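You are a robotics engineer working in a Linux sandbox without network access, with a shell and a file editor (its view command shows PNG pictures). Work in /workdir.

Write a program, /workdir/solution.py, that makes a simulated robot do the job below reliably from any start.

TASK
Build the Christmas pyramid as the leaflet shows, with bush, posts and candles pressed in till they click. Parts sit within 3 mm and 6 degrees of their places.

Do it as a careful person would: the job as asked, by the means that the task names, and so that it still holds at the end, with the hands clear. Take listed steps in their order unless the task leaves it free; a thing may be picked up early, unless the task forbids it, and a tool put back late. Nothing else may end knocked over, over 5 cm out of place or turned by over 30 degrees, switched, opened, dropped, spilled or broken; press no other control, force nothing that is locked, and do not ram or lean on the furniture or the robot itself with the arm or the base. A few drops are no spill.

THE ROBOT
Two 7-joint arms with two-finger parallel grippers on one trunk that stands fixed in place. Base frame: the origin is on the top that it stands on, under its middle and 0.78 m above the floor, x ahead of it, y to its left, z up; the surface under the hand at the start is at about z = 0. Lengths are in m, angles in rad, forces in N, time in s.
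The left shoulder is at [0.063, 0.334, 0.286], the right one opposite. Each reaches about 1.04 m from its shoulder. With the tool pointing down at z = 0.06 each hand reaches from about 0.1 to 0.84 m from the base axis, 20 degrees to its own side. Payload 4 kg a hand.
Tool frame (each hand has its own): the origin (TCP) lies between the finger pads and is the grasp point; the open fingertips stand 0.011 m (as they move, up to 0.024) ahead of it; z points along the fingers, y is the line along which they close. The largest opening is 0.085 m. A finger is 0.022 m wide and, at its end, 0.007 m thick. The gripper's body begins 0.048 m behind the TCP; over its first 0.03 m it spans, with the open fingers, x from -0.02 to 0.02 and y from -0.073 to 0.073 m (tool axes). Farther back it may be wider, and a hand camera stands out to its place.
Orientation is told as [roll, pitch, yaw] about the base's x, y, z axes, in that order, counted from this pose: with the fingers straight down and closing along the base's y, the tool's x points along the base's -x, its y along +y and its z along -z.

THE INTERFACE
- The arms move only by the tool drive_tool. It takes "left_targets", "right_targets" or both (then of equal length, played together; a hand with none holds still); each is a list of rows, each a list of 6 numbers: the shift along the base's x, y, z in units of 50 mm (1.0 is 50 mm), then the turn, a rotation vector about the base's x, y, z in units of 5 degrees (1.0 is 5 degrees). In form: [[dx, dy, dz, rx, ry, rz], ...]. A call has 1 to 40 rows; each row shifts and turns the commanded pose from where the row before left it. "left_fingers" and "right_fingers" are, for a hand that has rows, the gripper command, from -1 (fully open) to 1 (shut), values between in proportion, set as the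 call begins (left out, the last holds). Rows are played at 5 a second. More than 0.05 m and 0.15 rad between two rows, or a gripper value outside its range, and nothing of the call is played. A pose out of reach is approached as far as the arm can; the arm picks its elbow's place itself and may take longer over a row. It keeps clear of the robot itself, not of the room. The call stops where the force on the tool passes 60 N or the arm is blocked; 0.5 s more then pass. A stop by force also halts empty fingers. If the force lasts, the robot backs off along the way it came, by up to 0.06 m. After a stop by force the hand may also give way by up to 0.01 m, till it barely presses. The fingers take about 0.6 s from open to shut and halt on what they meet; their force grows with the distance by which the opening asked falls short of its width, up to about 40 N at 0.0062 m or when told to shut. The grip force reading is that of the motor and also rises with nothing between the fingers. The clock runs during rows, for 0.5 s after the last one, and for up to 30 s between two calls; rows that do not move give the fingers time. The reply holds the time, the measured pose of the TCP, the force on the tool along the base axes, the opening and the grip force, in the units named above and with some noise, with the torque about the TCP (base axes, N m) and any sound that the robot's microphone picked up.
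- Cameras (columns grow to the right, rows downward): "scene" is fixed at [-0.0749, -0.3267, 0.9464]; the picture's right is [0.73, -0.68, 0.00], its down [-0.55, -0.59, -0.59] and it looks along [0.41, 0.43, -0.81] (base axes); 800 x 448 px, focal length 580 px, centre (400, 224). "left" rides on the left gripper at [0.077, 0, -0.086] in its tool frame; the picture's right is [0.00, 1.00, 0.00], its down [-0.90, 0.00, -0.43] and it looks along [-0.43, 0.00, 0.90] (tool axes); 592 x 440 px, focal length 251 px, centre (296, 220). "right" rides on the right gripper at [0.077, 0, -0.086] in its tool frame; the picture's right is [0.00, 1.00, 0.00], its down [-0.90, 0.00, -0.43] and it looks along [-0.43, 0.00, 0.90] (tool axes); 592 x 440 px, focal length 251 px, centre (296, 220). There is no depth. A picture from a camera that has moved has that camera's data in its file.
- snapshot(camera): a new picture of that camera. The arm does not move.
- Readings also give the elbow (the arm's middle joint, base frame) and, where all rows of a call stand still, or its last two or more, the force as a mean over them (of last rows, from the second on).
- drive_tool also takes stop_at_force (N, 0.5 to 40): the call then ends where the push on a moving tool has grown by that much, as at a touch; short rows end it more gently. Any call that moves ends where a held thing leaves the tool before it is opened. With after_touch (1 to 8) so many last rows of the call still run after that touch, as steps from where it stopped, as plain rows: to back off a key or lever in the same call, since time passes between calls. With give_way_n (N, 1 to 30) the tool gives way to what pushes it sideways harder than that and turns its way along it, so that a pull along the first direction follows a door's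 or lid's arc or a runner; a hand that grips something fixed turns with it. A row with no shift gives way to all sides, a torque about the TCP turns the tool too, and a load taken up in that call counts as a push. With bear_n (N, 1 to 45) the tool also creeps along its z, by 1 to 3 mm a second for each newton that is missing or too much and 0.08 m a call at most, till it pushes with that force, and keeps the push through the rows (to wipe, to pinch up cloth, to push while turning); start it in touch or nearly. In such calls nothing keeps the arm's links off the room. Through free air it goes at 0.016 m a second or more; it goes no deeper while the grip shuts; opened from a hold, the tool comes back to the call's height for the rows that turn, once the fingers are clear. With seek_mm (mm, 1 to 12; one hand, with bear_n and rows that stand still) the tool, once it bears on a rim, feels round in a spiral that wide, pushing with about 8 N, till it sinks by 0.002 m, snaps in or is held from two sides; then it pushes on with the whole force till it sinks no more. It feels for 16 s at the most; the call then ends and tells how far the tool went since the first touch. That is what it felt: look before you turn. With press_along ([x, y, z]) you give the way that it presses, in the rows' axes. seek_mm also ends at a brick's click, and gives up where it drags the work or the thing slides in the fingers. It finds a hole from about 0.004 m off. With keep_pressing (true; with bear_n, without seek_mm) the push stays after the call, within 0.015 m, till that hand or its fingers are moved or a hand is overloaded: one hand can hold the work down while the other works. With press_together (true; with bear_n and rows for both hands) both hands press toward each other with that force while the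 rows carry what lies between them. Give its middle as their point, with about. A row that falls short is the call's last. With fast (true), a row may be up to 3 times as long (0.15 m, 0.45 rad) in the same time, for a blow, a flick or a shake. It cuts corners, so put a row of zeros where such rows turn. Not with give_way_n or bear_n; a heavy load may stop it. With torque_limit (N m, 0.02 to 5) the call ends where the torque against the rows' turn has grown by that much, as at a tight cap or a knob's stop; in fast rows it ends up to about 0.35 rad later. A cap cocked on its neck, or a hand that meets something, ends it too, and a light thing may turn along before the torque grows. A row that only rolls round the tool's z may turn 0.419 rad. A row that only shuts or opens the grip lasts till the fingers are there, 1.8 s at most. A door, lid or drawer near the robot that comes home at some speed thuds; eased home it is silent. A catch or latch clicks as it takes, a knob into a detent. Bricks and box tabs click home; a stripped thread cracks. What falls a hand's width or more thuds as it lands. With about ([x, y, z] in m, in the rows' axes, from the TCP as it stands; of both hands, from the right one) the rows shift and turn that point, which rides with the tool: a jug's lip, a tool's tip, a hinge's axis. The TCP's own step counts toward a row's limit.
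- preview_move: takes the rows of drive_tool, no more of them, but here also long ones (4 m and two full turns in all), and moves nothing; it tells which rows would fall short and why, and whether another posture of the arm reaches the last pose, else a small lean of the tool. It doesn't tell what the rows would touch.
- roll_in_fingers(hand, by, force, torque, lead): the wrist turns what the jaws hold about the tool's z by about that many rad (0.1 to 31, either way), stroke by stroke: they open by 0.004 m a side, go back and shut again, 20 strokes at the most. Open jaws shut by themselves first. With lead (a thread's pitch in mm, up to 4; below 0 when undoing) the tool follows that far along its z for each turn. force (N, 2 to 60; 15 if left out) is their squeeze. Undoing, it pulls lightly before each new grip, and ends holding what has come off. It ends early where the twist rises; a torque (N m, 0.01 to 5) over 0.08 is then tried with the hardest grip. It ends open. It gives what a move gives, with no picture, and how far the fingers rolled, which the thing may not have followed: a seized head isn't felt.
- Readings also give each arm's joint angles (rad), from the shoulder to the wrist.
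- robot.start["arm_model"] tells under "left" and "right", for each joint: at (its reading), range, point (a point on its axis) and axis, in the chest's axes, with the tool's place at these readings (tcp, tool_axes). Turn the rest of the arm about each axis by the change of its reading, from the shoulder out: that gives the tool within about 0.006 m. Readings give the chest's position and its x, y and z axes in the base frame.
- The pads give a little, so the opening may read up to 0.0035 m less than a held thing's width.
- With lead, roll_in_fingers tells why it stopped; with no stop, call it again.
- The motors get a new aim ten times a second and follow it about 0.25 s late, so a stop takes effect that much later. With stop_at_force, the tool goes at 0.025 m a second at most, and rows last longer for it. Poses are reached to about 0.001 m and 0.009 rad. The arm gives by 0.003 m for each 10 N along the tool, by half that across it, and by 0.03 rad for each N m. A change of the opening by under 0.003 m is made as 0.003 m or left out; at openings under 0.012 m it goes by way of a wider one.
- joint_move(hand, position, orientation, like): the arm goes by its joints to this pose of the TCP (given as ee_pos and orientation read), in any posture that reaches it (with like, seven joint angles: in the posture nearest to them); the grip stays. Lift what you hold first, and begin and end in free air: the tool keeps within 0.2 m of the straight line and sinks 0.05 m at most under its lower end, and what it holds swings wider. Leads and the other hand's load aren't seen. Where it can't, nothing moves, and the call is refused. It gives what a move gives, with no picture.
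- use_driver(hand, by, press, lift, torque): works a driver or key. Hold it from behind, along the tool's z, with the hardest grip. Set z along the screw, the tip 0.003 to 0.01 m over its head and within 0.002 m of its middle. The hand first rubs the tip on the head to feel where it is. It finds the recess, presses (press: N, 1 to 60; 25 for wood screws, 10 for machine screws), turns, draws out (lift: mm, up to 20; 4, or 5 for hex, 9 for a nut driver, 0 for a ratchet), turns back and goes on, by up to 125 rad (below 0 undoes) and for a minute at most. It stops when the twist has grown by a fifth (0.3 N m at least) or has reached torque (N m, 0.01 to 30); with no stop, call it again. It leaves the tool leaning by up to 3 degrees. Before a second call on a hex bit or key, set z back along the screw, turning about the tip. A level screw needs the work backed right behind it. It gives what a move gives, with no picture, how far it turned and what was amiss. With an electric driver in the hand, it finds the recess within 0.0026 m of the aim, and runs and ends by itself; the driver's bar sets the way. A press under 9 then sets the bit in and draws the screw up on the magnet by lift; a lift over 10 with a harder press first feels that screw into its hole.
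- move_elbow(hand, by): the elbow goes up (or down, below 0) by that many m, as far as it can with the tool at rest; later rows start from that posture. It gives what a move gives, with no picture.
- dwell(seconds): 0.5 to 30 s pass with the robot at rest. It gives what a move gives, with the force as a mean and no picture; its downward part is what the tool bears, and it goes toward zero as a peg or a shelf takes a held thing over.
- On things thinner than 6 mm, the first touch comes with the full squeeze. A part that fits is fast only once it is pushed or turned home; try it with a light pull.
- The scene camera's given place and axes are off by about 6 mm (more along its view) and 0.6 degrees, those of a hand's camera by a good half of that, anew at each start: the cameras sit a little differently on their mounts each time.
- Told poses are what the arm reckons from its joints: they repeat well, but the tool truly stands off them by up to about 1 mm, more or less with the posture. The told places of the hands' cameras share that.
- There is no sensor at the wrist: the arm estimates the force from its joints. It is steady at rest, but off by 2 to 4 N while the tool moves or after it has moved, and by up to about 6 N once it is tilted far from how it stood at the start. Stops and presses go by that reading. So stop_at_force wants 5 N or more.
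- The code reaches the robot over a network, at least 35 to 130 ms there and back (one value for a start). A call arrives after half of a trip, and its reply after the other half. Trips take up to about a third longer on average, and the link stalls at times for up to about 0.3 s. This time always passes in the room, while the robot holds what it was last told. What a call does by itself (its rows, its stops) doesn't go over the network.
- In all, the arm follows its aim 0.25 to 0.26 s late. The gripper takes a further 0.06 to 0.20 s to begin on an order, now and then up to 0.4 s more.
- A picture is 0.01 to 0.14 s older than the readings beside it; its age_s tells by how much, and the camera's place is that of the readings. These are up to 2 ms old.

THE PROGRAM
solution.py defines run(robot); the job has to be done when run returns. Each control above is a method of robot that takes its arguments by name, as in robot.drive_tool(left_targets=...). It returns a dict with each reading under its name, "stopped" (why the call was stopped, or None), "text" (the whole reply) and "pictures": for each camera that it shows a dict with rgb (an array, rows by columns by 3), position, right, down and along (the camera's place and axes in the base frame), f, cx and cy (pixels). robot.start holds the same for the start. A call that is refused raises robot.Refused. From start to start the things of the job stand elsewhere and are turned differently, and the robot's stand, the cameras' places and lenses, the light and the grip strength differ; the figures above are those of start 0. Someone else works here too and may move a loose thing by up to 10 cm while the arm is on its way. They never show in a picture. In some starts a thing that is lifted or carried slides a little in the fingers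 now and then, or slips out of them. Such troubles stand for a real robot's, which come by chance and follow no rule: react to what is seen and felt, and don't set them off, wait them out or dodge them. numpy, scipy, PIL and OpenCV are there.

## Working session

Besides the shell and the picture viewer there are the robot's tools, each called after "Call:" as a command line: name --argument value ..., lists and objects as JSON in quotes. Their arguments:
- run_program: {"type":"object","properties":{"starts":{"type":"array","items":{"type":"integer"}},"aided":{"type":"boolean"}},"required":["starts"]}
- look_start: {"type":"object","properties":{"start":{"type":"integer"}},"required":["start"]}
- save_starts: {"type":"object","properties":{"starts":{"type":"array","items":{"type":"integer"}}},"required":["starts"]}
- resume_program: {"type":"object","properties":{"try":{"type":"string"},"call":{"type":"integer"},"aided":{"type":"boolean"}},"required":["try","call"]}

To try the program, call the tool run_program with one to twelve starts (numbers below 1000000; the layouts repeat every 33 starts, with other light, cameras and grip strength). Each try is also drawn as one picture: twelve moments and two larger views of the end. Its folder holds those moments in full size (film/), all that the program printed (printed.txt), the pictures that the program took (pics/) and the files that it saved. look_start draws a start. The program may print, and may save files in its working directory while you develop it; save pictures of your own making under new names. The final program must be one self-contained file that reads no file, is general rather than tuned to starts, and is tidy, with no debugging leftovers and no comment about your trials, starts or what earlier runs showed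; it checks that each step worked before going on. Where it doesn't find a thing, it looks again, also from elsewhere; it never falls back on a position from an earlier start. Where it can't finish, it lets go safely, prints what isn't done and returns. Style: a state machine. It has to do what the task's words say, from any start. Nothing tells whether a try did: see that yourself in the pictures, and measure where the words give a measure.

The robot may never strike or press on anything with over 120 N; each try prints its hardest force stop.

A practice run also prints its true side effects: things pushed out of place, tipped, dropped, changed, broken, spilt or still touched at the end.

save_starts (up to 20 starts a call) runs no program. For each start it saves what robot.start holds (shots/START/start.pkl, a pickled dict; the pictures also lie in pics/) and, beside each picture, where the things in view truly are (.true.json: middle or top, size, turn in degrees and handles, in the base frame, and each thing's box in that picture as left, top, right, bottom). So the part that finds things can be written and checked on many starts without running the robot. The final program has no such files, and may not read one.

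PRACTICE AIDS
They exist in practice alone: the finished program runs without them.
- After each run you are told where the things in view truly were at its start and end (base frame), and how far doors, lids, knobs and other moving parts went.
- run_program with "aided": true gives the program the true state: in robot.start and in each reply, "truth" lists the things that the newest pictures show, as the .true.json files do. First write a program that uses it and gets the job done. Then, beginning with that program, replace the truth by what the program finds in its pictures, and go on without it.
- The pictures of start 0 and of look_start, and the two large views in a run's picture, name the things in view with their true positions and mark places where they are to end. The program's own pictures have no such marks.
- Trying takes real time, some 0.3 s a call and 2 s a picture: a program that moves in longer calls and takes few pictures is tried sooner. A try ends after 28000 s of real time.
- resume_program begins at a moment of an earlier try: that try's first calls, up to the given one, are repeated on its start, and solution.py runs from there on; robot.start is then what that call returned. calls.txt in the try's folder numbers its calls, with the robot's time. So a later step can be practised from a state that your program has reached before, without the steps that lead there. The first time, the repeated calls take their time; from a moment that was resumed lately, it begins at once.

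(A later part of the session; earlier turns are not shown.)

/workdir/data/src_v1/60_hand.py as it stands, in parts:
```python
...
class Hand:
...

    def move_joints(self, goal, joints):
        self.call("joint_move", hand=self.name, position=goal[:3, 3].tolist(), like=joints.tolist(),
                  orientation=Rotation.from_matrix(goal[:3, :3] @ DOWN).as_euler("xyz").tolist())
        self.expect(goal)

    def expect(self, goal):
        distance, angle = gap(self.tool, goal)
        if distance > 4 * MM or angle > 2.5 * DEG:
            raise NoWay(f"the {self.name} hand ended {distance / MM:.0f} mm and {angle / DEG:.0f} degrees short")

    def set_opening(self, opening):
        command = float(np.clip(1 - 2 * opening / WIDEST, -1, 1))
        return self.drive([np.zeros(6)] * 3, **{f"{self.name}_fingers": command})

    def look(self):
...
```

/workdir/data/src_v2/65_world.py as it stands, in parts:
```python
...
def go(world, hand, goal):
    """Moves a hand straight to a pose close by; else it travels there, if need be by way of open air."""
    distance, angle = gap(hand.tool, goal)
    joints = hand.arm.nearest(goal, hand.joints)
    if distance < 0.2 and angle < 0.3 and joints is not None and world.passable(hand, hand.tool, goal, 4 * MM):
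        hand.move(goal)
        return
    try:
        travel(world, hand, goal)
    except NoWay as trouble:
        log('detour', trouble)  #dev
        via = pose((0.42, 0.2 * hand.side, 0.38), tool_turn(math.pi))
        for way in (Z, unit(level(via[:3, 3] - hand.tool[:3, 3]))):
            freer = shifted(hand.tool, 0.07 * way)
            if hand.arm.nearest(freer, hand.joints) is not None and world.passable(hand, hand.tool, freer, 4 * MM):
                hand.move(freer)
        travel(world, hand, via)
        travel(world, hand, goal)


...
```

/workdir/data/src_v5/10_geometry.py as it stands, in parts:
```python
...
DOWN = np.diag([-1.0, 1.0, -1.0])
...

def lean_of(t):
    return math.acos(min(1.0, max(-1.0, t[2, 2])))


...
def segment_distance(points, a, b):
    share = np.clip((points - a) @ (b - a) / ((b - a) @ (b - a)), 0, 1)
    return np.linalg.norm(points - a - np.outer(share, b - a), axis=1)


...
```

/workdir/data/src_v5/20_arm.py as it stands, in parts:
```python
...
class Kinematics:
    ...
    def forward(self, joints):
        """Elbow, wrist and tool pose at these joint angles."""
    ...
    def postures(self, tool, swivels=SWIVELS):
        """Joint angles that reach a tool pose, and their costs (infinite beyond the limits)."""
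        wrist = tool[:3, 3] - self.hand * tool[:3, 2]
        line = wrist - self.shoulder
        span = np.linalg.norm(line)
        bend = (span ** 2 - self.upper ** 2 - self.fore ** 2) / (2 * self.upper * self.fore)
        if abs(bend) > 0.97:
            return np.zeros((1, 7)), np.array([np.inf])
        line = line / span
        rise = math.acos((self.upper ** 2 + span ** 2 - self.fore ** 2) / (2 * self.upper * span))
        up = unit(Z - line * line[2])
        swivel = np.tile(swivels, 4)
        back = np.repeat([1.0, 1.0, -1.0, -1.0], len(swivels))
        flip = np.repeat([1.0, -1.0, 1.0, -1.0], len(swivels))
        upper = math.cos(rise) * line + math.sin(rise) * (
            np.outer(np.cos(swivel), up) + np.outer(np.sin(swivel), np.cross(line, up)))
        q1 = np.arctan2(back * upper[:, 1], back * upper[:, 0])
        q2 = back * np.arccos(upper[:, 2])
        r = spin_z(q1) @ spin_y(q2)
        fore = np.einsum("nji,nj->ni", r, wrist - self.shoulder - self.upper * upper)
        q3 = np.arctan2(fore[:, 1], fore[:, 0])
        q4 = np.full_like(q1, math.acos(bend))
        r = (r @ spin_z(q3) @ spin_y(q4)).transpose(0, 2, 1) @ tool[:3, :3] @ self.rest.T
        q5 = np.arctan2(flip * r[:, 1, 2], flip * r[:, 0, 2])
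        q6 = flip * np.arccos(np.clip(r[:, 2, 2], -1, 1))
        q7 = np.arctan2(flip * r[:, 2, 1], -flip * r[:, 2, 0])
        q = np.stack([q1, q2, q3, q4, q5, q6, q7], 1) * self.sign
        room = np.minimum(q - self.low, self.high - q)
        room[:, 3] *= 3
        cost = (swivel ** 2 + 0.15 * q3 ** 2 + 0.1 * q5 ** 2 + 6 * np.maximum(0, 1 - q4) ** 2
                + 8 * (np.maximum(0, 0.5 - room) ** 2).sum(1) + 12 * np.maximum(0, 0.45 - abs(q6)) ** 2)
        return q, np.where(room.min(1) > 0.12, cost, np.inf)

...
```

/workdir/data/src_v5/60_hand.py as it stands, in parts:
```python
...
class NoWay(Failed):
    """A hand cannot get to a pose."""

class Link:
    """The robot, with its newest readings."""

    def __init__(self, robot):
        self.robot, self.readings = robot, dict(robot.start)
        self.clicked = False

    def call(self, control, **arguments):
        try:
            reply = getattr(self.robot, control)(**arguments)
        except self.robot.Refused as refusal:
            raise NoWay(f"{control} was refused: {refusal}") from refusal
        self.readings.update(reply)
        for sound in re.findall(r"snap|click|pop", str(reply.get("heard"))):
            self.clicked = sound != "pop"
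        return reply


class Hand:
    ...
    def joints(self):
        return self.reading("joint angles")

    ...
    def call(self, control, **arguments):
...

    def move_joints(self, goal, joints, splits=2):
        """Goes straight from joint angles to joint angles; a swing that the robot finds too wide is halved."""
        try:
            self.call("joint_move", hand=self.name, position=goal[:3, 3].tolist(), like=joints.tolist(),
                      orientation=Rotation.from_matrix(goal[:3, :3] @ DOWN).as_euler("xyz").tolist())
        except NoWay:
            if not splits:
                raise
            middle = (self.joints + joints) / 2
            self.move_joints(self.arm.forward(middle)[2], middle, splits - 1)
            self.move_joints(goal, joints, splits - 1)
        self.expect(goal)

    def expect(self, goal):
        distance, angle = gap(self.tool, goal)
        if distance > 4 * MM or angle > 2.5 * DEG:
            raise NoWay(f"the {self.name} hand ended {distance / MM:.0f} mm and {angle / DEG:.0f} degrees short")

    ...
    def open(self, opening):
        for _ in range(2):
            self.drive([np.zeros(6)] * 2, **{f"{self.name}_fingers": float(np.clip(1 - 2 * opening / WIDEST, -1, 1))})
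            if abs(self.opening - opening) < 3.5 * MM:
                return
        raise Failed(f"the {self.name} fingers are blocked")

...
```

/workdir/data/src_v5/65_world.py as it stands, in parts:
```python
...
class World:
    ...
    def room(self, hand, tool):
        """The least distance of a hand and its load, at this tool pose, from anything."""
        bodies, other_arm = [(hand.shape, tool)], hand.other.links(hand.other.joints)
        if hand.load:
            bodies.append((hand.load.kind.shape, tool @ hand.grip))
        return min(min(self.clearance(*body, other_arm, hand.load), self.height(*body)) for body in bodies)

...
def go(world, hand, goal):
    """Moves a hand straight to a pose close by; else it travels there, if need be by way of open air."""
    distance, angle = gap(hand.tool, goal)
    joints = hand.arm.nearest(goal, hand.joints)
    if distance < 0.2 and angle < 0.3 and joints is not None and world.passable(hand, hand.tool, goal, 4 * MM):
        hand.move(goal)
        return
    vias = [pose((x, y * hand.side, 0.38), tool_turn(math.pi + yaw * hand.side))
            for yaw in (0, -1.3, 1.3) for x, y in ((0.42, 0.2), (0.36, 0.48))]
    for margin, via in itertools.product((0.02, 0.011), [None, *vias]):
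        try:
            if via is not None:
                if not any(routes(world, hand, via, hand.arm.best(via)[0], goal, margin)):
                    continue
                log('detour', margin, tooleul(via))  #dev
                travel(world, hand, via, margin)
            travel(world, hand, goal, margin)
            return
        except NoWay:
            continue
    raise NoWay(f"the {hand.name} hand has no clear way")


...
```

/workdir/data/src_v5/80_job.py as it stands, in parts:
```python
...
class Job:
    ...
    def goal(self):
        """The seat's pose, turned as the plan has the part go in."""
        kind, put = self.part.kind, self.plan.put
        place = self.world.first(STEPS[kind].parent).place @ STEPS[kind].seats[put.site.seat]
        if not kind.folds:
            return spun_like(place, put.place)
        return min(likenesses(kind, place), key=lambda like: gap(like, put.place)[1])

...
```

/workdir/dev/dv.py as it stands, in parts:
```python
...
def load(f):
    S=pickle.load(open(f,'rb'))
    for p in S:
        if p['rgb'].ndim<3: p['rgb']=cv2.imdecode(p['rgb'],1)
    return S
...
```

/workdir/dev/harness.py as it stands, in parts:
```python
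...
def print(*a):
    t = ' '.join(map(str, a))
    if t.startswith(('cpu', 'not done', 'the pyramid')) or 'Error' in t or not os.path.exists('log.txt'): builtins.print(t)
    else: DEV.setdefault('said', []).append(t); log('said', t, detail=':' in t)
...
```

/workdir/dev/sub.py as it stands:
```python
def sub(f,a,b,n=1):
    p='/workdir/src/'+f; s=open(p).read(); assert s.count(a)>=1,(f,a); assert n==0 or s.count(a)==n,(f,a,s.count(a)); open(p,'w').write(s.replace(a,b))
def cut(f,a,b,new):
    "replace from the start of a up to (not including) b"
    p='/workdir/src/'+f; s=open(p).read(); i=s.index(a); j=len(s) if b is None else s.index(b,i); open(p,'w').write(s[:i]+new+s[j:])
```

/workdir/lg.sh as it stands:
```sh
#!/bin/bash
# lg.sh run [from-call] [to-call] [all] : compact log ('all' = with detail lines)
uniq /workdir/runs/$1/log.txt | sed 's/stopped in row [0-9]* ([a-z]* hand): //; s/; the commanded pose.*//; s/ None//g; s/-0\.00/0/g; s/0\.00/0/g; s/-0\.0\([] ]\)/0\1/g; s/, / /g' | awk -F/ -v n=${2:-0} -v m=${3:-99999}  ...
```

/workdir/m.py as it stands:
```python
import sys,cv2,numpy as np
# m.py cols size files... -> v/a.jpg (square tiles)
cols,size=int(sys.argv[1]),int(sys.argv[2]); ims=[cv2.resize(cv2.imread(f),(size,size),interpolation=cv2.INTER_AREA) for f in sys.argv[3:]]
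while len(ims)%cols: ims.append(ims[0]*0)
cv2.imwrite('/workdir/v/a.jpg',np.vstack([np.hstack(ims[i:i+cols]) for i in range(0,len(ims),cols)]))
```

```bash
cd /workdir; W=170 ./lg.sh 020_start18 820 960 all | grep -v '^[0-9/]* ~--' | head -70; echo; W=190 ./lg.sh 020_start6 690 760 | head -50
```

```text
822/1467 ~grasped 8.00 of 7.90 [-0.45 0.03 -0.40 0.06 -0.04 0.25] [1.30 -0.20 0.20]
825/1471 DROP vane [410.3 283.0 116.8 -20.2 3.1 -125.1]
826/1472   ! drive_tool thud
827/1474 ~said align: the vane slipped out
827/1474 FAILED ALIGN the vane slipped out
836/1504 ~foot 0.59 309.16 [360.2 -80.5 7.9 -0.2 -0.1 0.0]
836/1504 ~seat? spindle 0 True 0.75 31.50 [0.18 -0.03 0 0.02 0.11 0] (truth [-0.52 0.21 1.10] -40 0)
836/1504 ~turntable 0.62 146.44 [359.5 -79.9 55.9 0.1 -0.1 -59.5] (truth [0.53 -0.12 1.13] 31.00 0)
836/1504 ~seat? turntable 0 True 0.62 148.11 [-0.78 -0.24 -0.05 -0.09 -0.10 -0.04] (truth [0.52 -0.26 1.02] 31.00 0)
836/1504 ~seat? spruce 2 True 0.64 83.58 [0.09 -0.38 0.11 0.11 0.81 0] (truth [0.67 0.87 1.10] -123.00 0)
836/1504 ~seat? spruce 1 True 0.55 89.90 [-0.17 -0.69 0.02 -0.63 -0.07 0] (truth [1.26 -0.44 1.12] -161.00 0)
836/1504 seat? spruce 0 True 0.52 63.33 [0.20 0.48 -0.64 1.00 -1.00 -0.01] (truth [1.44 0.64 1.69] 58.00 0)
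836/1504 ~seat? beam 0 True 0.71 91.98 [0.26 0.71 -0.38 0.21 -0.15 -0.10] (truth [0.63 -0.21 1.98] -90 0)
836/1504 found vane (0.67 0.16) ((436 266 13 -85 -7 -147))
836/1504 ~cost 1.06 0.53 0.53
839/1514 FLATTEN left (375 218 72 0 0 68) [436.0 265.9 12.7 -84.7 -7.3 -146.9] (truth [-0.95 0.43 0.88] 52.00 87)
840/1517   ! drive_tool the force on the tool changed by as much as was asked
840/1517 ~said flatten: the left hand ended 13 mm and 0 degrees short
840/1517 FAILED FLATTEN the left hand ended 13 mm and 0 degrees short
849/1545 ~foot 0.61 333.65 [360.3 -80.3 7.7 -0.2 -0.1 -0.2]
849/1545 ~seat? spindle 0 True 0.77 55.11 [0.22 -0.08 0 0.05 0.17 -0.01] (truth [-0.69 0.13 1.27] -40 0)
849/1545 ~turntable 0.58 144.80 [359.6 -79.7 56.0 -0.2 -0.3 -59.2] (truth [0.40 -0.33 1.01] 31.00 0)
849/1545 ~seat? turntable 0 True 0.58 145.61 [-0.68 -0.13 0.30 -0.30 -0.30 0.06] (truth [0.33 -0.47 0.85] 31.00 0)
849/1545 ~seat? spruce 2 True 0.63 76.01 [0.04 -0.33 0.14 -0.27 0.60 0] (truth [0.37 0.44 0.88] -123.00 0)
849/1545 ~seat? spruce 1 True 0.56 82.99 [-0.03 -0.64 0.14 -0.37 0.36 0] (truth [1.10 -0.47 1.07] -161.00 0)
849/1545 seat? spruce 0 True 0.48 56.71 [0.08 0.19 -0.50 -0.13 -0.42 0] (truth [0.83 0.27 1.31] 58.00 0)
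849/1545 ~seat? beam 0 True 0.75 111.32 [-0.13 0.44 -0.32 -0.08 -0.27 -0.18] (truth [0.38 0.01 2.09] -90 0)
849/1545 ~seat? vane 4 True 0.73 45.72 [-0.16 0.29 0.09 -0.30 0.39 -0.21] (truth [0.15 -0.52 1.15] -31.00 6)
849/1545 ~seat? vane 1 True 0.55 64.75 [0.02 -0.04 0.14 0.82 -1.13 -1.26] (truth [1.80 -0.49 2.55] 149.00 4)
849/1545 found vane (0.72 0.19) ((434 267 12 -65 -1 -147))
849/1545 ~cost 1.09 0.54 0.54
852/1556 FLATTEN left (368 223 65 0 0 68) [434.0 267.5 11.8 -64.9 -0.9 -146.8] (truth [-0.97 0.03 0.01] 120 66)
853/1559   ! drive_tool the force on the tool changed by as much as was asked
853/1559 ~said flatten: the left hand ended 10 mm and 0 degrees short
853/1559 FAILED FLATTEN the left hand ended 10 mm and 0 degrees short
862/1587 ~foot 0.59 335.64 [360.3 -79.9 8.1 -0.2 -0.1 -0.2]
862/1587 ~seat? spindle 0 True 0.69 41.02 [0.24 -0.06 0 0.04 0.19 -0.01] (truth [-0.77 -0.31 0.92] -40 0)
862/1587 ~turntable 0.59 145.71 [359.6 -79.5 56.2 0 -0.1 -59.6] (truth [0.36 -0.54 0.79] 31.00 0)
862/1587 ~seat? turntable 0 True 0.59 145.22 [-0.68 -0.20 0.17 -0.13 -0.10 0.14] (truth [0.37 -0.79 0.62] 31.00 0)
862/1587 ~seat? spruce 2 True 0.57 76.76 [0.06 -0.23 -0.12 -0.22 0.75 0] (truth [0.23 0.11 0.94] -123.00 0)
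862/1587 ~seat? spruce 1 True 0.58 83.91 [-0.23 -0.75 0.08 -0.56 -0.16 0] (truth [1.12 -0.88 0.77] -161.00 0)
862/1587 seat? spruce 0 True 0.51 58.69 [0.09 0.24 -0.31 -0.08 -0.28 0] (truth [0.94 0.32 1.01] 58.00 0)
862/1587 ~seat? beam 0 True 0.77 112.32 [-0.03 0.67 -0.42 0.01 -0.25 -0.14] (truth [0.57 -0.51 1.83] -90 0)
862/1587 found vane (0.75 0.08) ((433 268 12 -61 0 -144))
862/1587 ~cost 1.09 0.55 0.55
865/1598 FLATTEN left (367 222 63 0 0 67) [432.7 267.7 11.5 -61.0 0.1 -144.3] (truth [-0.89 0.88 0.16] 126.00 62)
866/1601   ! drive_tool the force on the tool changed by as much as was asked
866/1601 ~said flatten: the left hand ended 10 mm and 0 degrees short
866/1601 FAILED FLATTEN the left hand ended 10 mm and 0 degrees short
875/1628 ~foot 0.61 324.65 [360.1 -80.4 7.7 -0.2 -0.1 -0.2]
875/1628 ~seat? spindle 0 True 0.72 47.92 [0.56 -0.14 0 0.04 0.14 0] (truth [-0.75 0.28 1.32] -40 0)
875/1628 ~turntable 0.59 146.34 [359.6 -80.1 55.8 -0.2 -0.3 -59.7] (truth [0.41 0.05 1.16] 31.00 0)
875/1628 ~seat? turntable 0 True 0.58 145.75 [-0.54 -0.05 0.24 -0.34 -0.24 -0.14] (truth [0.40 -0.29 0.95] 31.00 0)
875/1628 ~seat? spruce 2 True 0.58 76.70 [-0.03 -0.41 -0.03 -0.27 0.88 -0.01] (truth [0.41 0.63 1.18] -123.00 0)
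875/1628 ~seat? spruce 1 True 0.61 83.87 [-0.17 -0.86 0.20 -0.28 0.29 0] (truth [1.17 0.03 1.15] -161.00 0)
875/1628 seat? spruce 0 True 0.49 56.44 [-0.01 0.25 -0.67 0.58 -1.18 0] (truth [1.57 0.54 1.64] 58.00 0)
875/1628 ~seat? beam 0 True 0.72 111.36 [-0.04 0.41 -0.20 -0.20 -0.24 -0.18] (truth [0.59 0 2.02] -90 0)
875/1628 found vane (0.74 0.18) ((432 268 11 -57 1 -142))
875/1628 ~cost 1.10 0.55 0.55
878/1639 FLATTEN left (367 220 61 0 0 67) [431.6 268.1 10.9 -57.5 0.9 -141.9] (truth [-1.02 0.46 -0.31] 130 59)
879/1642   ! drive_tool the force on the tool changed by as much as was asked
879/1642 ~said flatten: the left hand ended 10 mm and 0 degrees short
879/1642 FAILED FLATTEN the left hand ended 10 mm and 0 degrees short
888/1669 ~foot 0.61 337.06 [360.2 -80.2 7.9 -0.2 -0.1 -0.2]
888/1669 ~seat? spindle 0 True 0.72 42.71 [0.25 -0.07 0 0.05 0.22 -0.01] (truth [-0.74 0.01 1.09] -40 0)
888/1669 ~turntable 0.59 147.01 [359.5 -79.7 56.2 -0.4 -0.2 -59.4] (truth [0.44 -0.38 0.76] 31.00 0)
888/1669 ~seat? turntable 0 True 0.59 146.70 [-0.71 -0.24 0.33 -0.57 -0.15 -0.02] (truth [0.42 -0.55 0.63] 31.00 0)
888/1669 ~seat? spruce 2 True 0.60 77.01 [-0.05 -0.24 -0.29 -0.33 0.39 0] (truth [0.31 0.05 0.88] -123.00 0)
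888/1669 ~seat? spruce 1 True 0.58 84.26 [-0.20 -0.93 0.41 -0.73 -0.14 0] (truth [1.29 -0.82 0.67] -161.00 0)
888/1669 seat? spruce 0 True 0.51 58.24 [0.02 0.12 -0.41 0.04 -0.36 0] (truth [0.98 0.29 1.01] 58.00 0)

704/1460 FITTED candle 2  askew 0
704/1460 PLAN candle right seat cost 0.15 2.64 grasp (-20 0 8 0 -90 0) take (528 -325 35 0 0 123) 30 put (254 89 36 0 0 -113) 30
711/1476 replanning (0.05 3.01)
711/1476 PLAN candle right seat 0 cost 0.92 0.32 grasp (-12 0 62 0 -40 0) take (536 -327 25 0 51 -49) 30 put (436 -36 90 0 -40 120) 30
717/1491 replanning (0.06 2.96)
717/1491 PLAN candle right seat cost 0.09 2.68 grasp (20 0 8 0 90 0) take (536 -325 28 0 12 -48) 30 put (269 54 36 0 0 -23) 30
737/1524 PLAN candle right seat 0 cost 0.74 2.07 grasp (-21 0 57 0 -55 0) take (224 72 37 0 35 157) 30 put (436 -46 85 0 -55 105) 20
740/1538 FAILED APPROACH the right hand has no clear way
740/1538 PLAN candle right seat 0 cost 0.83 0.71 grasp (-19 0 59 0 -48 0) take (271 65 43 -34 27 -42) 24 put (440 -43 87 0 -48 120) 30
747/1563 replanning (0.01 0.15)
747/1563 PLAN candle right seat cost 0.57 2.82 grasp (-21 0 41 0 -70 0) take (258 59 38 0 19 -22) 30 put (422 -401 37 0 20 -113) 30
753/1573 replanning (0.05 3.13)
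753/1573 PLAN candle right seat 0 cost 0.62 3.57 grasp (23 0 54 0 62 0) take (230 70 39 0 -28 -22) 30 put (424 -4 82 0 62 105) 30
```

```bash
cd /workdir; cat v/t18.py; python3 v/t18.py 420 020_start18:849:400,250,20:70:3 020_start18:888:400,250,20:70:3
```

```text
# t18.py size  run:ck:x,y,z:half[:n] ... crops of FIND views
exec(open('/workdir/dev/off.py').read())
ims=[]; size=int(sys.argv[1])
for spec in sys.argv[2:]:
    run,n,c,half,*k=spec.split(':'); job,st=ck(run,int(n)); c=np.array(eval(c))/1000
    for v in nearest_views(job.views,c,9)[:int(k[0]) if k else 2]:
        im=zoom(v,[],c,float(half)/1000,size).copy(); cv2.putText(im,run[4:]+':'+n,(2,12),0,.45,(255,255,0)); ims.append(im)
mont(ims,1800//size)
```

View /workdir/v/a.jpg

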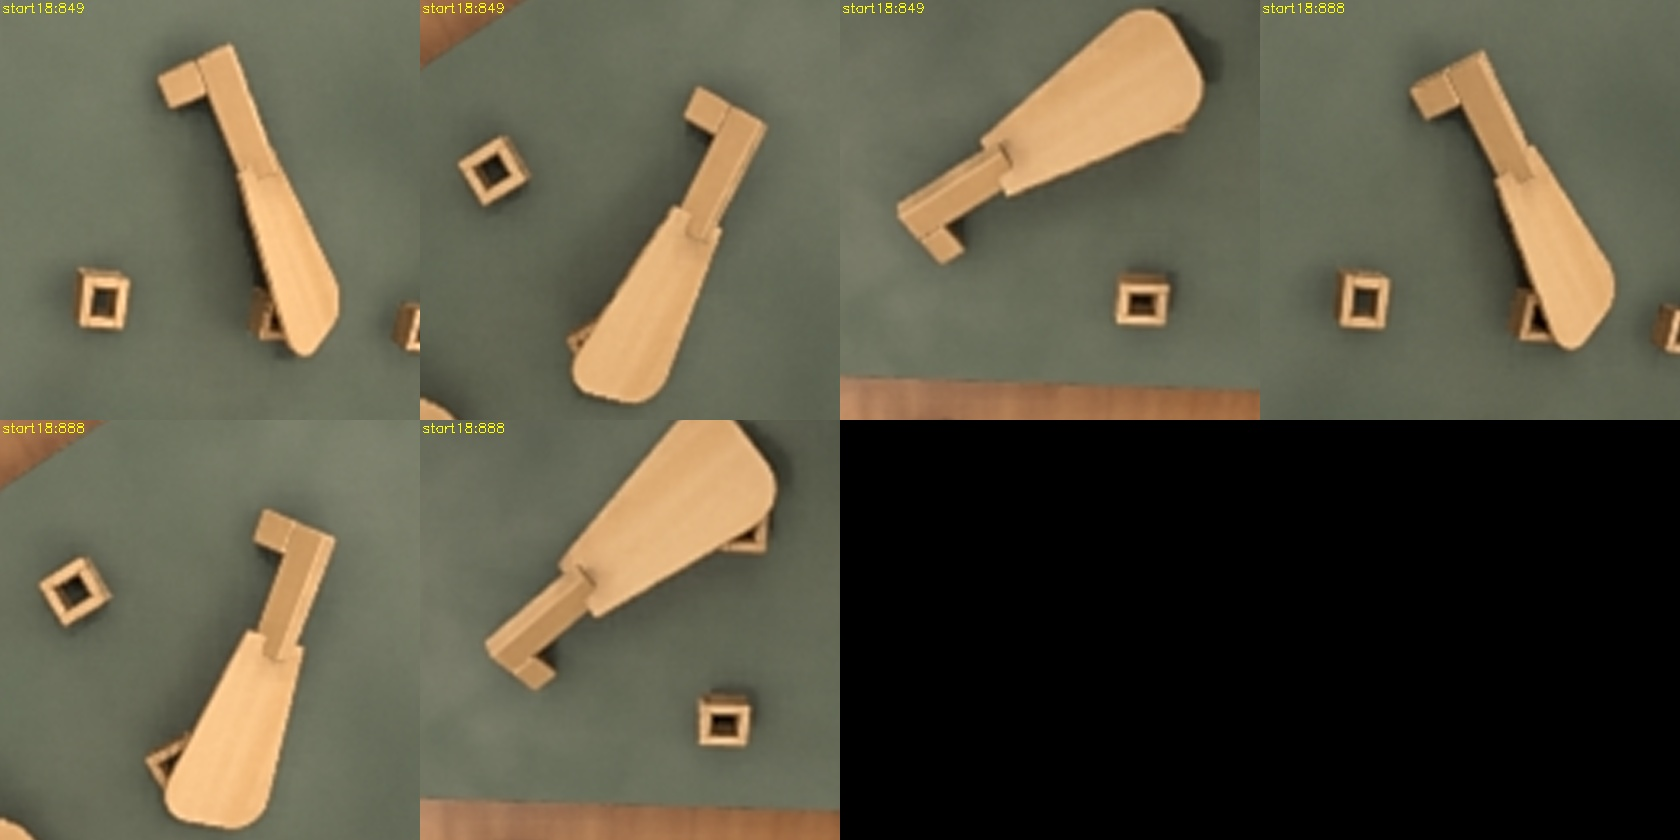

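```bash
cd /workdir; W=200 ./lg.sh 020_start6 700 760 all | grep close; W=200 ./lg.sh 020_start24 160 215 all | grep -E 'close|repl|found|PLAN'; W=200 ./lg.sh 020_start27 400 450 all | grep -E 'close|repl|found|PLAN'; python3 m.py 6 300 $(ls runs/020_start6/o/07[0-5]*close* | head -12) $(ls runs/020_start24/o/01[789]*close* | head -6)  $(ls runs/020_start27/o/04[1-3]*close* | head -6)
```

```text
709/1474 ~close 0.72 119.64 moved [7.6 -6.4 0.1 -10.1 -12.6 6.7] 
711/1476 ~close 0.66 243.22 moved [0.1 2.7 63.0 173.5 -4.0 -21.8] 
715/1490 ~close 0.89 103.92 moved [-0.6 2.1 2.5 5.6 -5.5 5.2] 
717/1491 ~close 0.71 224.85 moved [7.3 1.7 63.9 178.5 10.4 -2.4] 
720/1497 ~close 0.79 80.85 moved [6.4 0.3 0.8 0.0 0.9 0.0] 
723/1500 ~close 0.74 198.71 moved [2.76 0.10 2.62 -0.25 2.50 0.24] 
740/1538 ~close 0.68 127.12 moved [-1.2 0.4 66.4 177.8 9.0 -0.2] 
744/1559 ~close 0.77 116.57 moved [-1.5 -0.6 4.0 -0.6 5.7 3.9] 
747/1563 ~close 0.79 175.83 moved [1.7 1.5 5.8 -3.3 8.0 -2.8] 
751/1571 ~close 0.84 119.14 moved [3.8 -2.0 1.3 -9.1 -17.2 3.0] 
753/1573 ~close 0.70 236.30 moved [0.5 -0.2 64.2 179.9 0.7 -4.7] 
756/1578 ~close 0.71 125.57 moved [1.3 0.5 3.3 -1.1 0.4 3.5] 
758/1580 ~close 0.70 248.68 moved [0.38 0.08 2.36 -0.17 -0.90 1.18] 
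162/406 ~close 0.65 178.95 moved [4.0 0.5 0.3 0.8 -8.3 13.8] (truth [1.65 0.65 1.31] -22.00 90)
162/406 replanning (0 0.14)
162/406 PLAN bush right seat cost 2.34 1.15 grasp (19 0 26 0 55 0) take (224 -260 37 0 -37 -113) 36 put (222 50 35 0 55 15) 36
167/424 ~close 0.72 90 moved [1.3 1.1 23.5 -178.4 2.7 -2.4] (truth [0.11 0.68 0.51] -22.00 90)
167/424 PLAN bush right seat cost 1.45 0.76 grasp (21 0 4 180 70 180) take (223 -267 40 0 19 69) 36 put (211 42 40 0 20 -23) 36
170/440 ~close 0.72 89.61 moved [0.1 0.5 22.4 179.3 2.1 4.1] (truth [0.21 -0.01 0.79] -22.00 90)
170/440 PLAN bush right seat cost 2.47 0.96 grasp (-18 0 28 0 -48 0) take (226 -257 35 0 43 68) 36 put (220 49 37 0 -48 -165) 36
174/447 ~close 0.74 60.17 moved [-3.2 -0.9 -0.9 -3.6 6.3 -3.2] (truth [0.38 0.93 -1.17] -22.00 90)
176/449 ~close 0.69 147.09 moved [-3.0 0.0 -1.4 -1.6 9.9 2.5] (truth [1.21 1.31 -0.31] -22.00 90)
176/449 replanning (0 0.17)
176/449 PLAN bush right seat cost 4.97 1.19 grasp (21 0 24 0 62 0) take (224 -259 37 0 -39 -110) 36 put (223 -255 33 0 62 90) 36
179/463 ~close 0.78 91.00 moved [-0.2 -0.3 23.3 179.7 7.3 -0.6] (truth [1.55 1.16 1.42] -22.00 90)
179/463 PLAN bush left seat cost 1.44 0.81 grasp (20 0 12 0 90 0) take (219 -273 38 0 4 70) 36 put (223 -195 39 0 0 -23) 36
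184/482 ~close 0.83 90.38 moved [0.0 0.8 21.5 178.0 -2.6 -1.7] (truth [1.40 -0.34 0.97] -22.00 90)
185/487 REFUSED joint_move was refused: it found no way there; nothing moved
186/492 REFUSED joint_move was refused: it found no way there; nothing moved
187/495 REFUSED joint_move was refused: it found no way there; nothing moved
190/506 REFUSED joint_move was refused: it found no way there; nothing moved
191/511 REFUSED joint_move was refused: it found no way there; nothing moved
192/514 REFUSED joint_move was refused: it found no way there; nothing moved
193/522 REFUSED joint_move was refused: it found no way there; nothing moved
194/528 REFUSED joint_move was refused: it found no way there; nothing moved
195/531 REFUSED joint_move was refused: it found no way there; nothing moved
198/541 REFUSED joint_move was refused: it found no way there; nothing moved
199/547 REFUSED joint_move was refused: it found no way there; nothing moved
200/550 REFUSED joint_move was refused: it found no way there; nothing moved
201/557 REFUSED joint_move was refused: it found no way there; nothing moved
202/563 REFUSED joint_move was refused: it found no way there; nothing moved
203/566 REFUSED joint_move was refused: it found no way there; nothing moved
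205/575 REFUSED joint_move was refused: it found no way there; nothing moved
206/580 REFUSED joint_move was refused: it found no way there; nothing moved
207/584 REFUSED joint_move was refused: it found no way there; nothing moved
208/586 REFUSED joint_move was refused: it found no way there; nothing moved
209/595 REFUSED joint_move was refused: it found no way there; nothing moved
210/600 REFUSED joint_move was refused: it found no way there; nothing moved
211/603 REFUSED joint_move was refused: it found no way there; nothing moved
212/611 REFUSED joint_move was refused: it found no way there; nothing moved
213/616 REFUSED joint_move was refused: it found no way there; nothing moved
214/619 REFUSED joint_move was refused: it found no way there; nothing moved
215/627 REFUSED joint_move was refused: it found no way there; nothing moved
401/755 ~close 0.67 119.00 moved [29.0 10.0 141.3 177.8 11.9 6.2] (truth [3.6 153.4 71.5] -149.00 0)
401/755 PLAN post right seat 0 cost 0.46 0.75 grasp (-21 0 111 0 -62 0) take (383 -269 44 19 39 67) 32 put (342 -2 140 0 -62 -30) 32
406/764 close 0.15 235.14 moved [-6.9 3.7 -1.7 2.4 5.3 -0.8] (truth [5.0 154.8 70.8] -149.00 0)
415/788 found post (0.20 0.17) ((335 -310 8 0 -1 0))
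415/788 found post (0.76 0.32) ((394 -243 17 87 72 -31))
415/788 PLAN post right seat cost 1.10 1.15 grasp (-21 0 56 0 -70 0) take (368 -292 39 0 19 -118) 32 put (261 70 39 0 20 -158) 32
418/801 ~close 0.76 172.17 moved [-6.3 3.1 0.1 2.1 3.4 8.9] (truth [-0.4 160.4 83.2] -149.00 0)
420/803 ~close 0.68 408.43 moved [0.8 0.5 140.9 -180.0 0.3 24.8] (truth [-2.5 154.8 85.3] -149.00 0)
420/803 replanning (0.05 3.14)
420/803 PLAN post right seat 0 cost 2.57 0.92 grasp (20 0 114 0 55 0) take (382 -267 37 0 -36 -118) 22 put (344 -3 142 0 55 150) 32
424/811 ~close 0.69 246.80 moved [2.9 2.3 143.2 179.2 0.7 -2.8] (truth [-1.8 158.6 83.3] -149.00 0)
424/811 PLAN post right seat 0 cost 4.49 0.64 grasp (-21 0 81 0 -62 0) take (363 -316 40 -17 27 -127) 21 put (342 -2 110 0 -62 -30) 31
429/821 ~close 0.65 228.24 moved [-6.6 -3.9 142.6 179.7 -5.4 20.9] (truth [-2.2 154.2 82.8] -149.00 0)
429/821 PLAN post right seat 0 cost 1.03 0.73 grasp (-21 0 81 0 -62 0) take (372 -296 40 18 32 69) 21 put (342 -2 110 0 -62 -30) 31
433/839 ~close 0.79 236.75 moved [-8.3 2.9 141.1 178.6 -6.6 -6.1] (truth [0.5 158.7 82.1] -149.00 0)
433/839 PLAN post right seat 0 cost 4.68 0.81 grasp (-21 0 81 0 -62 0) take (360 -317 41 -17 28 -127) 31 put (342 -2 110 0 -62 -30) 31
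437/857 ~close 0.77 225.22 moved [6.5 2.1 1.0 0.2 -3.2 7.2] (truth [0.4 159.7 84.9] -149.00 0)
439/858 ~close 0.64 426.92 moved [6.0 1.8 1.0 0.8 -2.0 -23.4] (truth [0.2 159.9 85.8] -149.00 0)
```

View /workdir/v/a.jpg

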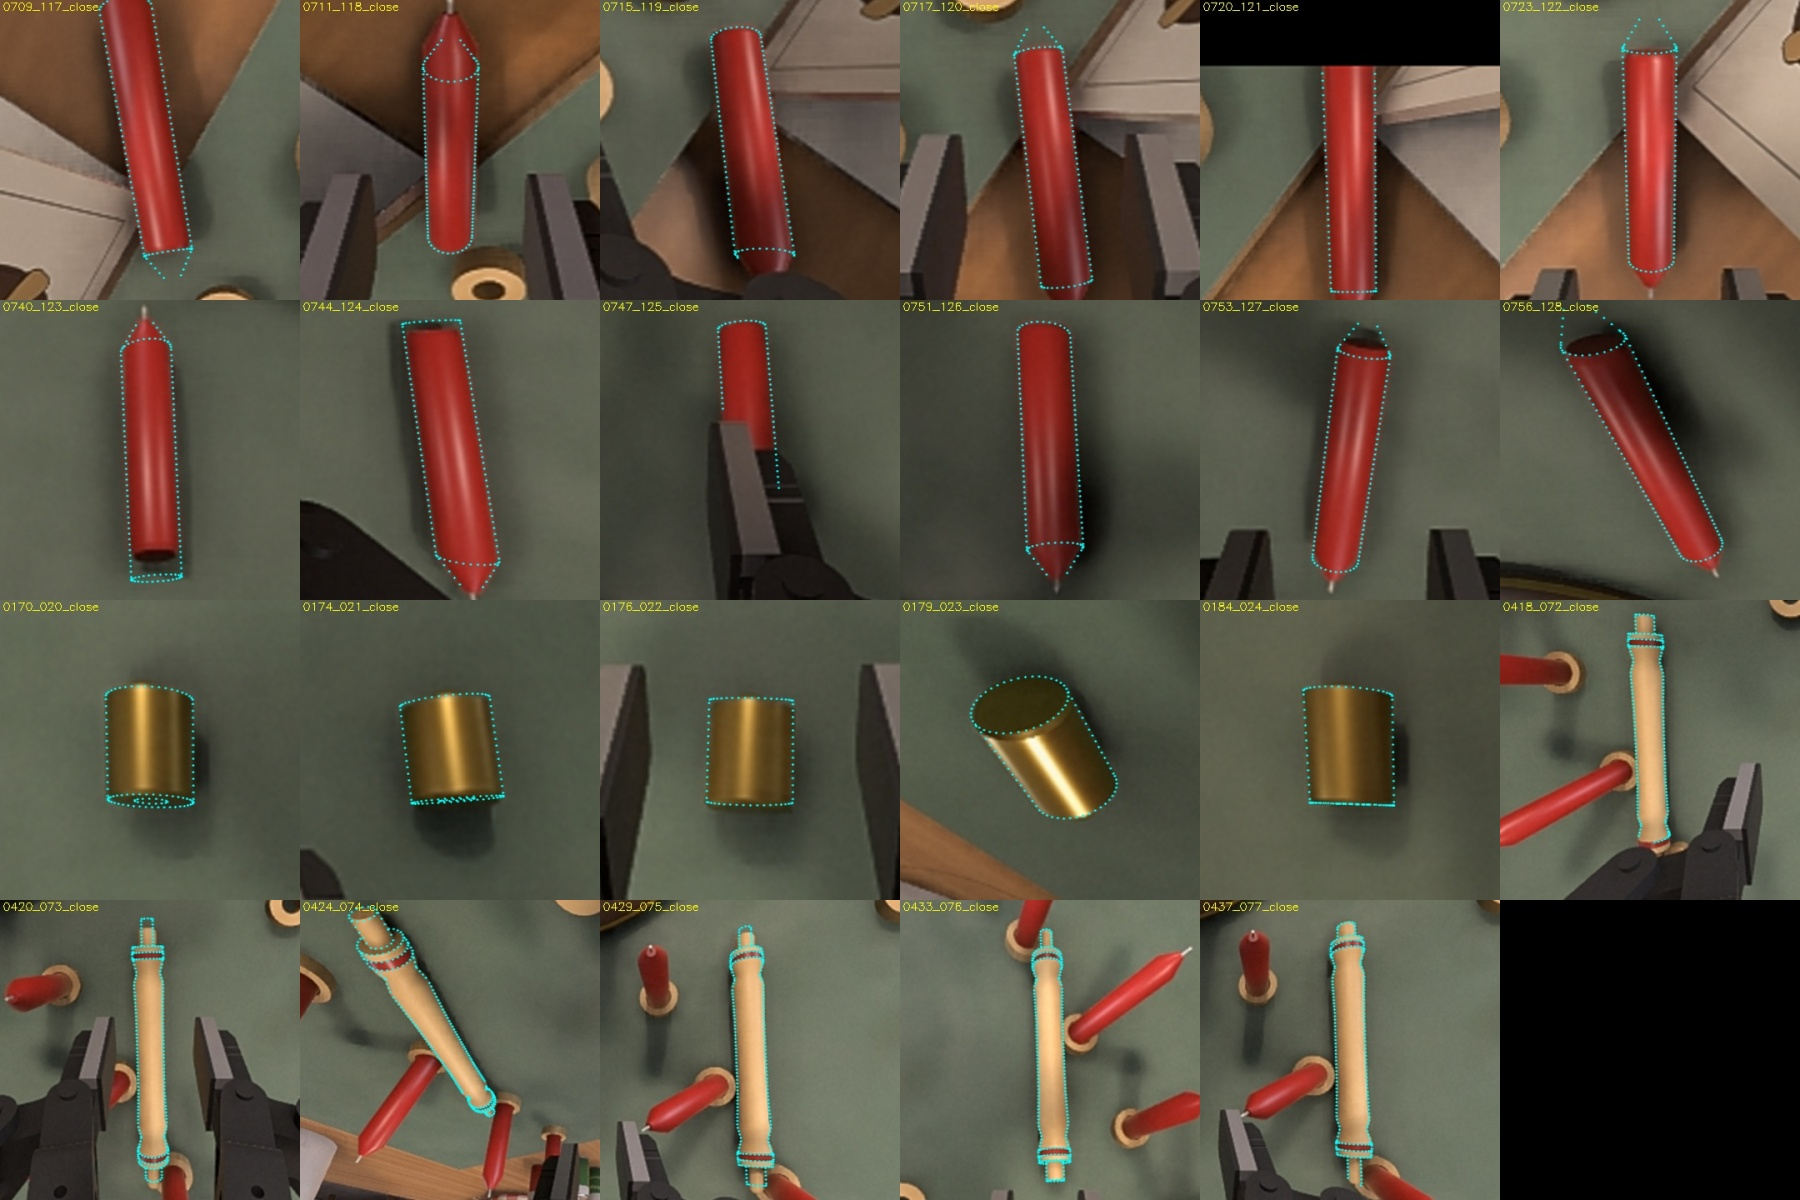

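```bash
cd /workdir; cat dev/off.py; ls runs/020_start6/pics | sed -n 1,6p; cat runs/020_start6/pics/$(ls runs/020_start6/pics | grep json | sed -n 300p); sed -n 709,713p runs/020_start6/calls.txt | cut -c1-200
```

```text
# offline: load the dev build and a checkpoint.  from dev.off import *
import sys,os
sys.argv=sys.argv
exec(compile(open('/workdir/solution.py').read(),'solution.py','exec'))
exec(open('/workdir/dev/fake.py').read())
def log(*a,detail=False): print(' '.join(map(fmt,a)))
def ck(run,n):
    start=int(run.split('start')[1])%33; f=Fake(start); link=Link(f)
    job,state=restore(f'/workdir/runs/{run}/ck/{n}.pkl',link)
    if hasattr(job,'saved'): f.r.update(job.saved)
    else:
        row=[r for r in np.loadtxt(f'/workdir/runs/{run}/ck/index.txt',ndmin=2) if r[0]==n][0]
        for h,q in zip(job.hands,(row[2:9],row[9:16])): f.put(h.name,h.arm.forward(q)[2],q)
    link.readings.update(f.r); return job,state
import json
def pic(run,name):
    p=json.load(open(f'/workdir/runs/{run}/pics/{name}.json')); p['rgb']=cv2.imread(f'/workdir/runs/{run}/pics/{name}.png')[...,::-1].copy(); return p
def mont(ims,cols,out='/workdir/v/a.jpg'):
    ims=list(ims)
    while len(ims)%cols: ims.append(ims[0]*0)
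    cv2.imwrite(out,np.vstack([np.hstack(ims[i:i+cols]) for i in range(0,len(ims),cols)])[...,::-1])
def zoom(v,items,c,half,size=300,others=()):
    uv=v.project(c); s=size/(2*half*v.focal/carry(inverse(v.camera),c)[2]); org=uv-size/2/s
    im=cv2.warpAffine(v.rgb,np.array([[s,0,-s*org[0]],[0,s,-s*org[1]]]),(size,size),flags=cv2.INTER_CUBIC)
    for sh,T in items:
        for q in (v.project(carry(T,v.contour(sh,T,others)[0]))-org)*s: cv2.circle(im,tuple((q*8).round().astype(int)),6,(0,255,255),-1,cv2.LINE_AA,3)
    return im
000_left.json
000_left.png
000_right.json
000_right.png
000_scene.json
000_scene.png
{"position": [0.1296, 0.1116, 0.2215], "right": [-0.3845, -0.9232, -0.0002], "down": [-0.8847, 0.3686, -0.2854], "along": [0.2635, -0.1096, -0.9584], "f": 250.6, "cx": 296.0, "cy": 220.0, "age_s": 0.028}709 1474.6 s snapshot
710 1476.4 s drive_tool
711 1476.6 s snapshot
712 1477.9 s drive_tool
713 1479.4 s drive_tool
```

```bash
cd /workdir; cat > v/p1.py <<'EOF'
import sys; sys.path.insert(0,'dev')
from sub import *
# N1: no flipped wrist
cut('20_arm.py','        swivel = np.tile(swivels, 4)','        upper = math.cos(rise)','''        swivel, back = np.tile(swivels, 2), np.repeat([1.0, -1.0], len(swivels))
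''')
cut('20_arm.py','        q5 = np.arctan2(flip','        q = np.stack([q1','''        q5 = np.arctan2(r[:, 1, 2], r[:, 0, 2])
        q6 = np.arccos(np.clip(r[:, 2, 2], -1, 1))
        q7 = np.arctan2(r[:, 2, 1], -r[:, 2, 0])
''')
sub('20_arm.py','''12 * np.maximum(0, 0.45 - abs(q6)) ** 2)
        return q, np.where(room.min(1) > 0.12, cost, np.inf)''','''12 * np.maximum(0, 0.6 - q6) ** 2)
        return q, np.where((room.min(1) > 0.12) & (q6 > 0.25), cost, np.inf)''')
sub('20_arm.py','and their costs (infinite beyond the limits)','and their costs: infinite at the limits and with a straight wrist')
cut('60_hand.py','    def move_joints(self','    def expect(','''    def move_joints(self, goal, joints):
        """Goes straight from joint angles to joint angles; a swing that is too wide for one call is halved."""
        path = np.array([self.arm.forward(posture)[2][:3, 3] for posture in np.linspace(self.joints, joints, 9)])
        ends = path[[0, -1]]
        if segment_distance(path, *ends).max() > 0.17 or path[:, 2].min() < ends[:, 2].min() - 0.04:
            middle = (self.joints + joints) / 2
            self.move_joints(self.arm.forward(middle)[2], middle)
            self.move_joints(goal, joints)
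            return
        self.call("joint_move", hand=self.name, position=goal[:3, 3].tolist(), like=joints.tolist(),
                  orientation=roll_pitch_yaw(goal[:3, :3] @ DOWN))
        self.expect(goal)

''')
sub('10_geometry.py','''def lean_of(t):''','''def roll_pitch_yaw(r):
    return [math.atan2(r[2, 1], r[2, 2]), math.atan2(-r[2, 0], math.hypot(r[0, 0], r[1, 0])), math.atan2(r[1, 0], r[0, 0])]


def lean_of(t):''')
sub('10_geometry.py','/ ((b - a) @ (b - a)), 0, 1)','/ max((b - a) @ (b - a), 1e-12), 0, 1)')
sub('60_hand.py','''class Link:''','''class Refusal(NoWay):
    """The robot has refused a call."""


class Link:''')
sub('60_hand.py','raise NoWay(f"{control} was refused','raise Refusal(f"{control} was refused')
sub('65_world.py','''    for margin, via in itertools.product((0.02, 0.011), [None, *vias]):
        try:''','''    refusals = 0
    for margin, via in itertools.product((0.02, 0.011), [None, *vias]):
        try:''')
sub('65_world.py','''        except NoWay:
            continue
    raise NoWay(f"the {hand.name} hand has no clear way")


# ---------------------------------------------------------------- where''','''        except NoWay as trouble:
            refusals += isinstance(trouble, Refusal)
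            if refusals == 3:
                break
    raise NoWay(f"the {hand.name} hand has no clear way")


# ---------------------------------------------------------------- where''')
EOF
python3 v/p1.py; python3 - <<'EOF'
import pickle,numpy as np
s=pickle.load(open('/workdir/shots/0/start.pkl','rb'))
for h in ('left','right'): print(np.array(s['arm_model'][h]['range']).round(2).tolist())
EOF
grep -h REFUSED runs/019*/log.txt runs/020*/log.txt | sed 's/^[^ ]* //' | sort | uniq -c
```

```text
[[-3.05, 3.05], [-2.2, 2.2], [-3.05, 3.05], [0.03, 2.53], [-3.05, 3.05], [-2.04, 2.04], [-3.05, 3.05]]
[[-3.05, 3.05], [-2.2, 2.2], [-3.05, 3.05], [0.03, 2.53], [-3.05, 3.05], [-2.04, 2.04], [-3.05, 3.05]]
   1067 REFUSED joint_move was refused: it found no way there; nothing moved
```

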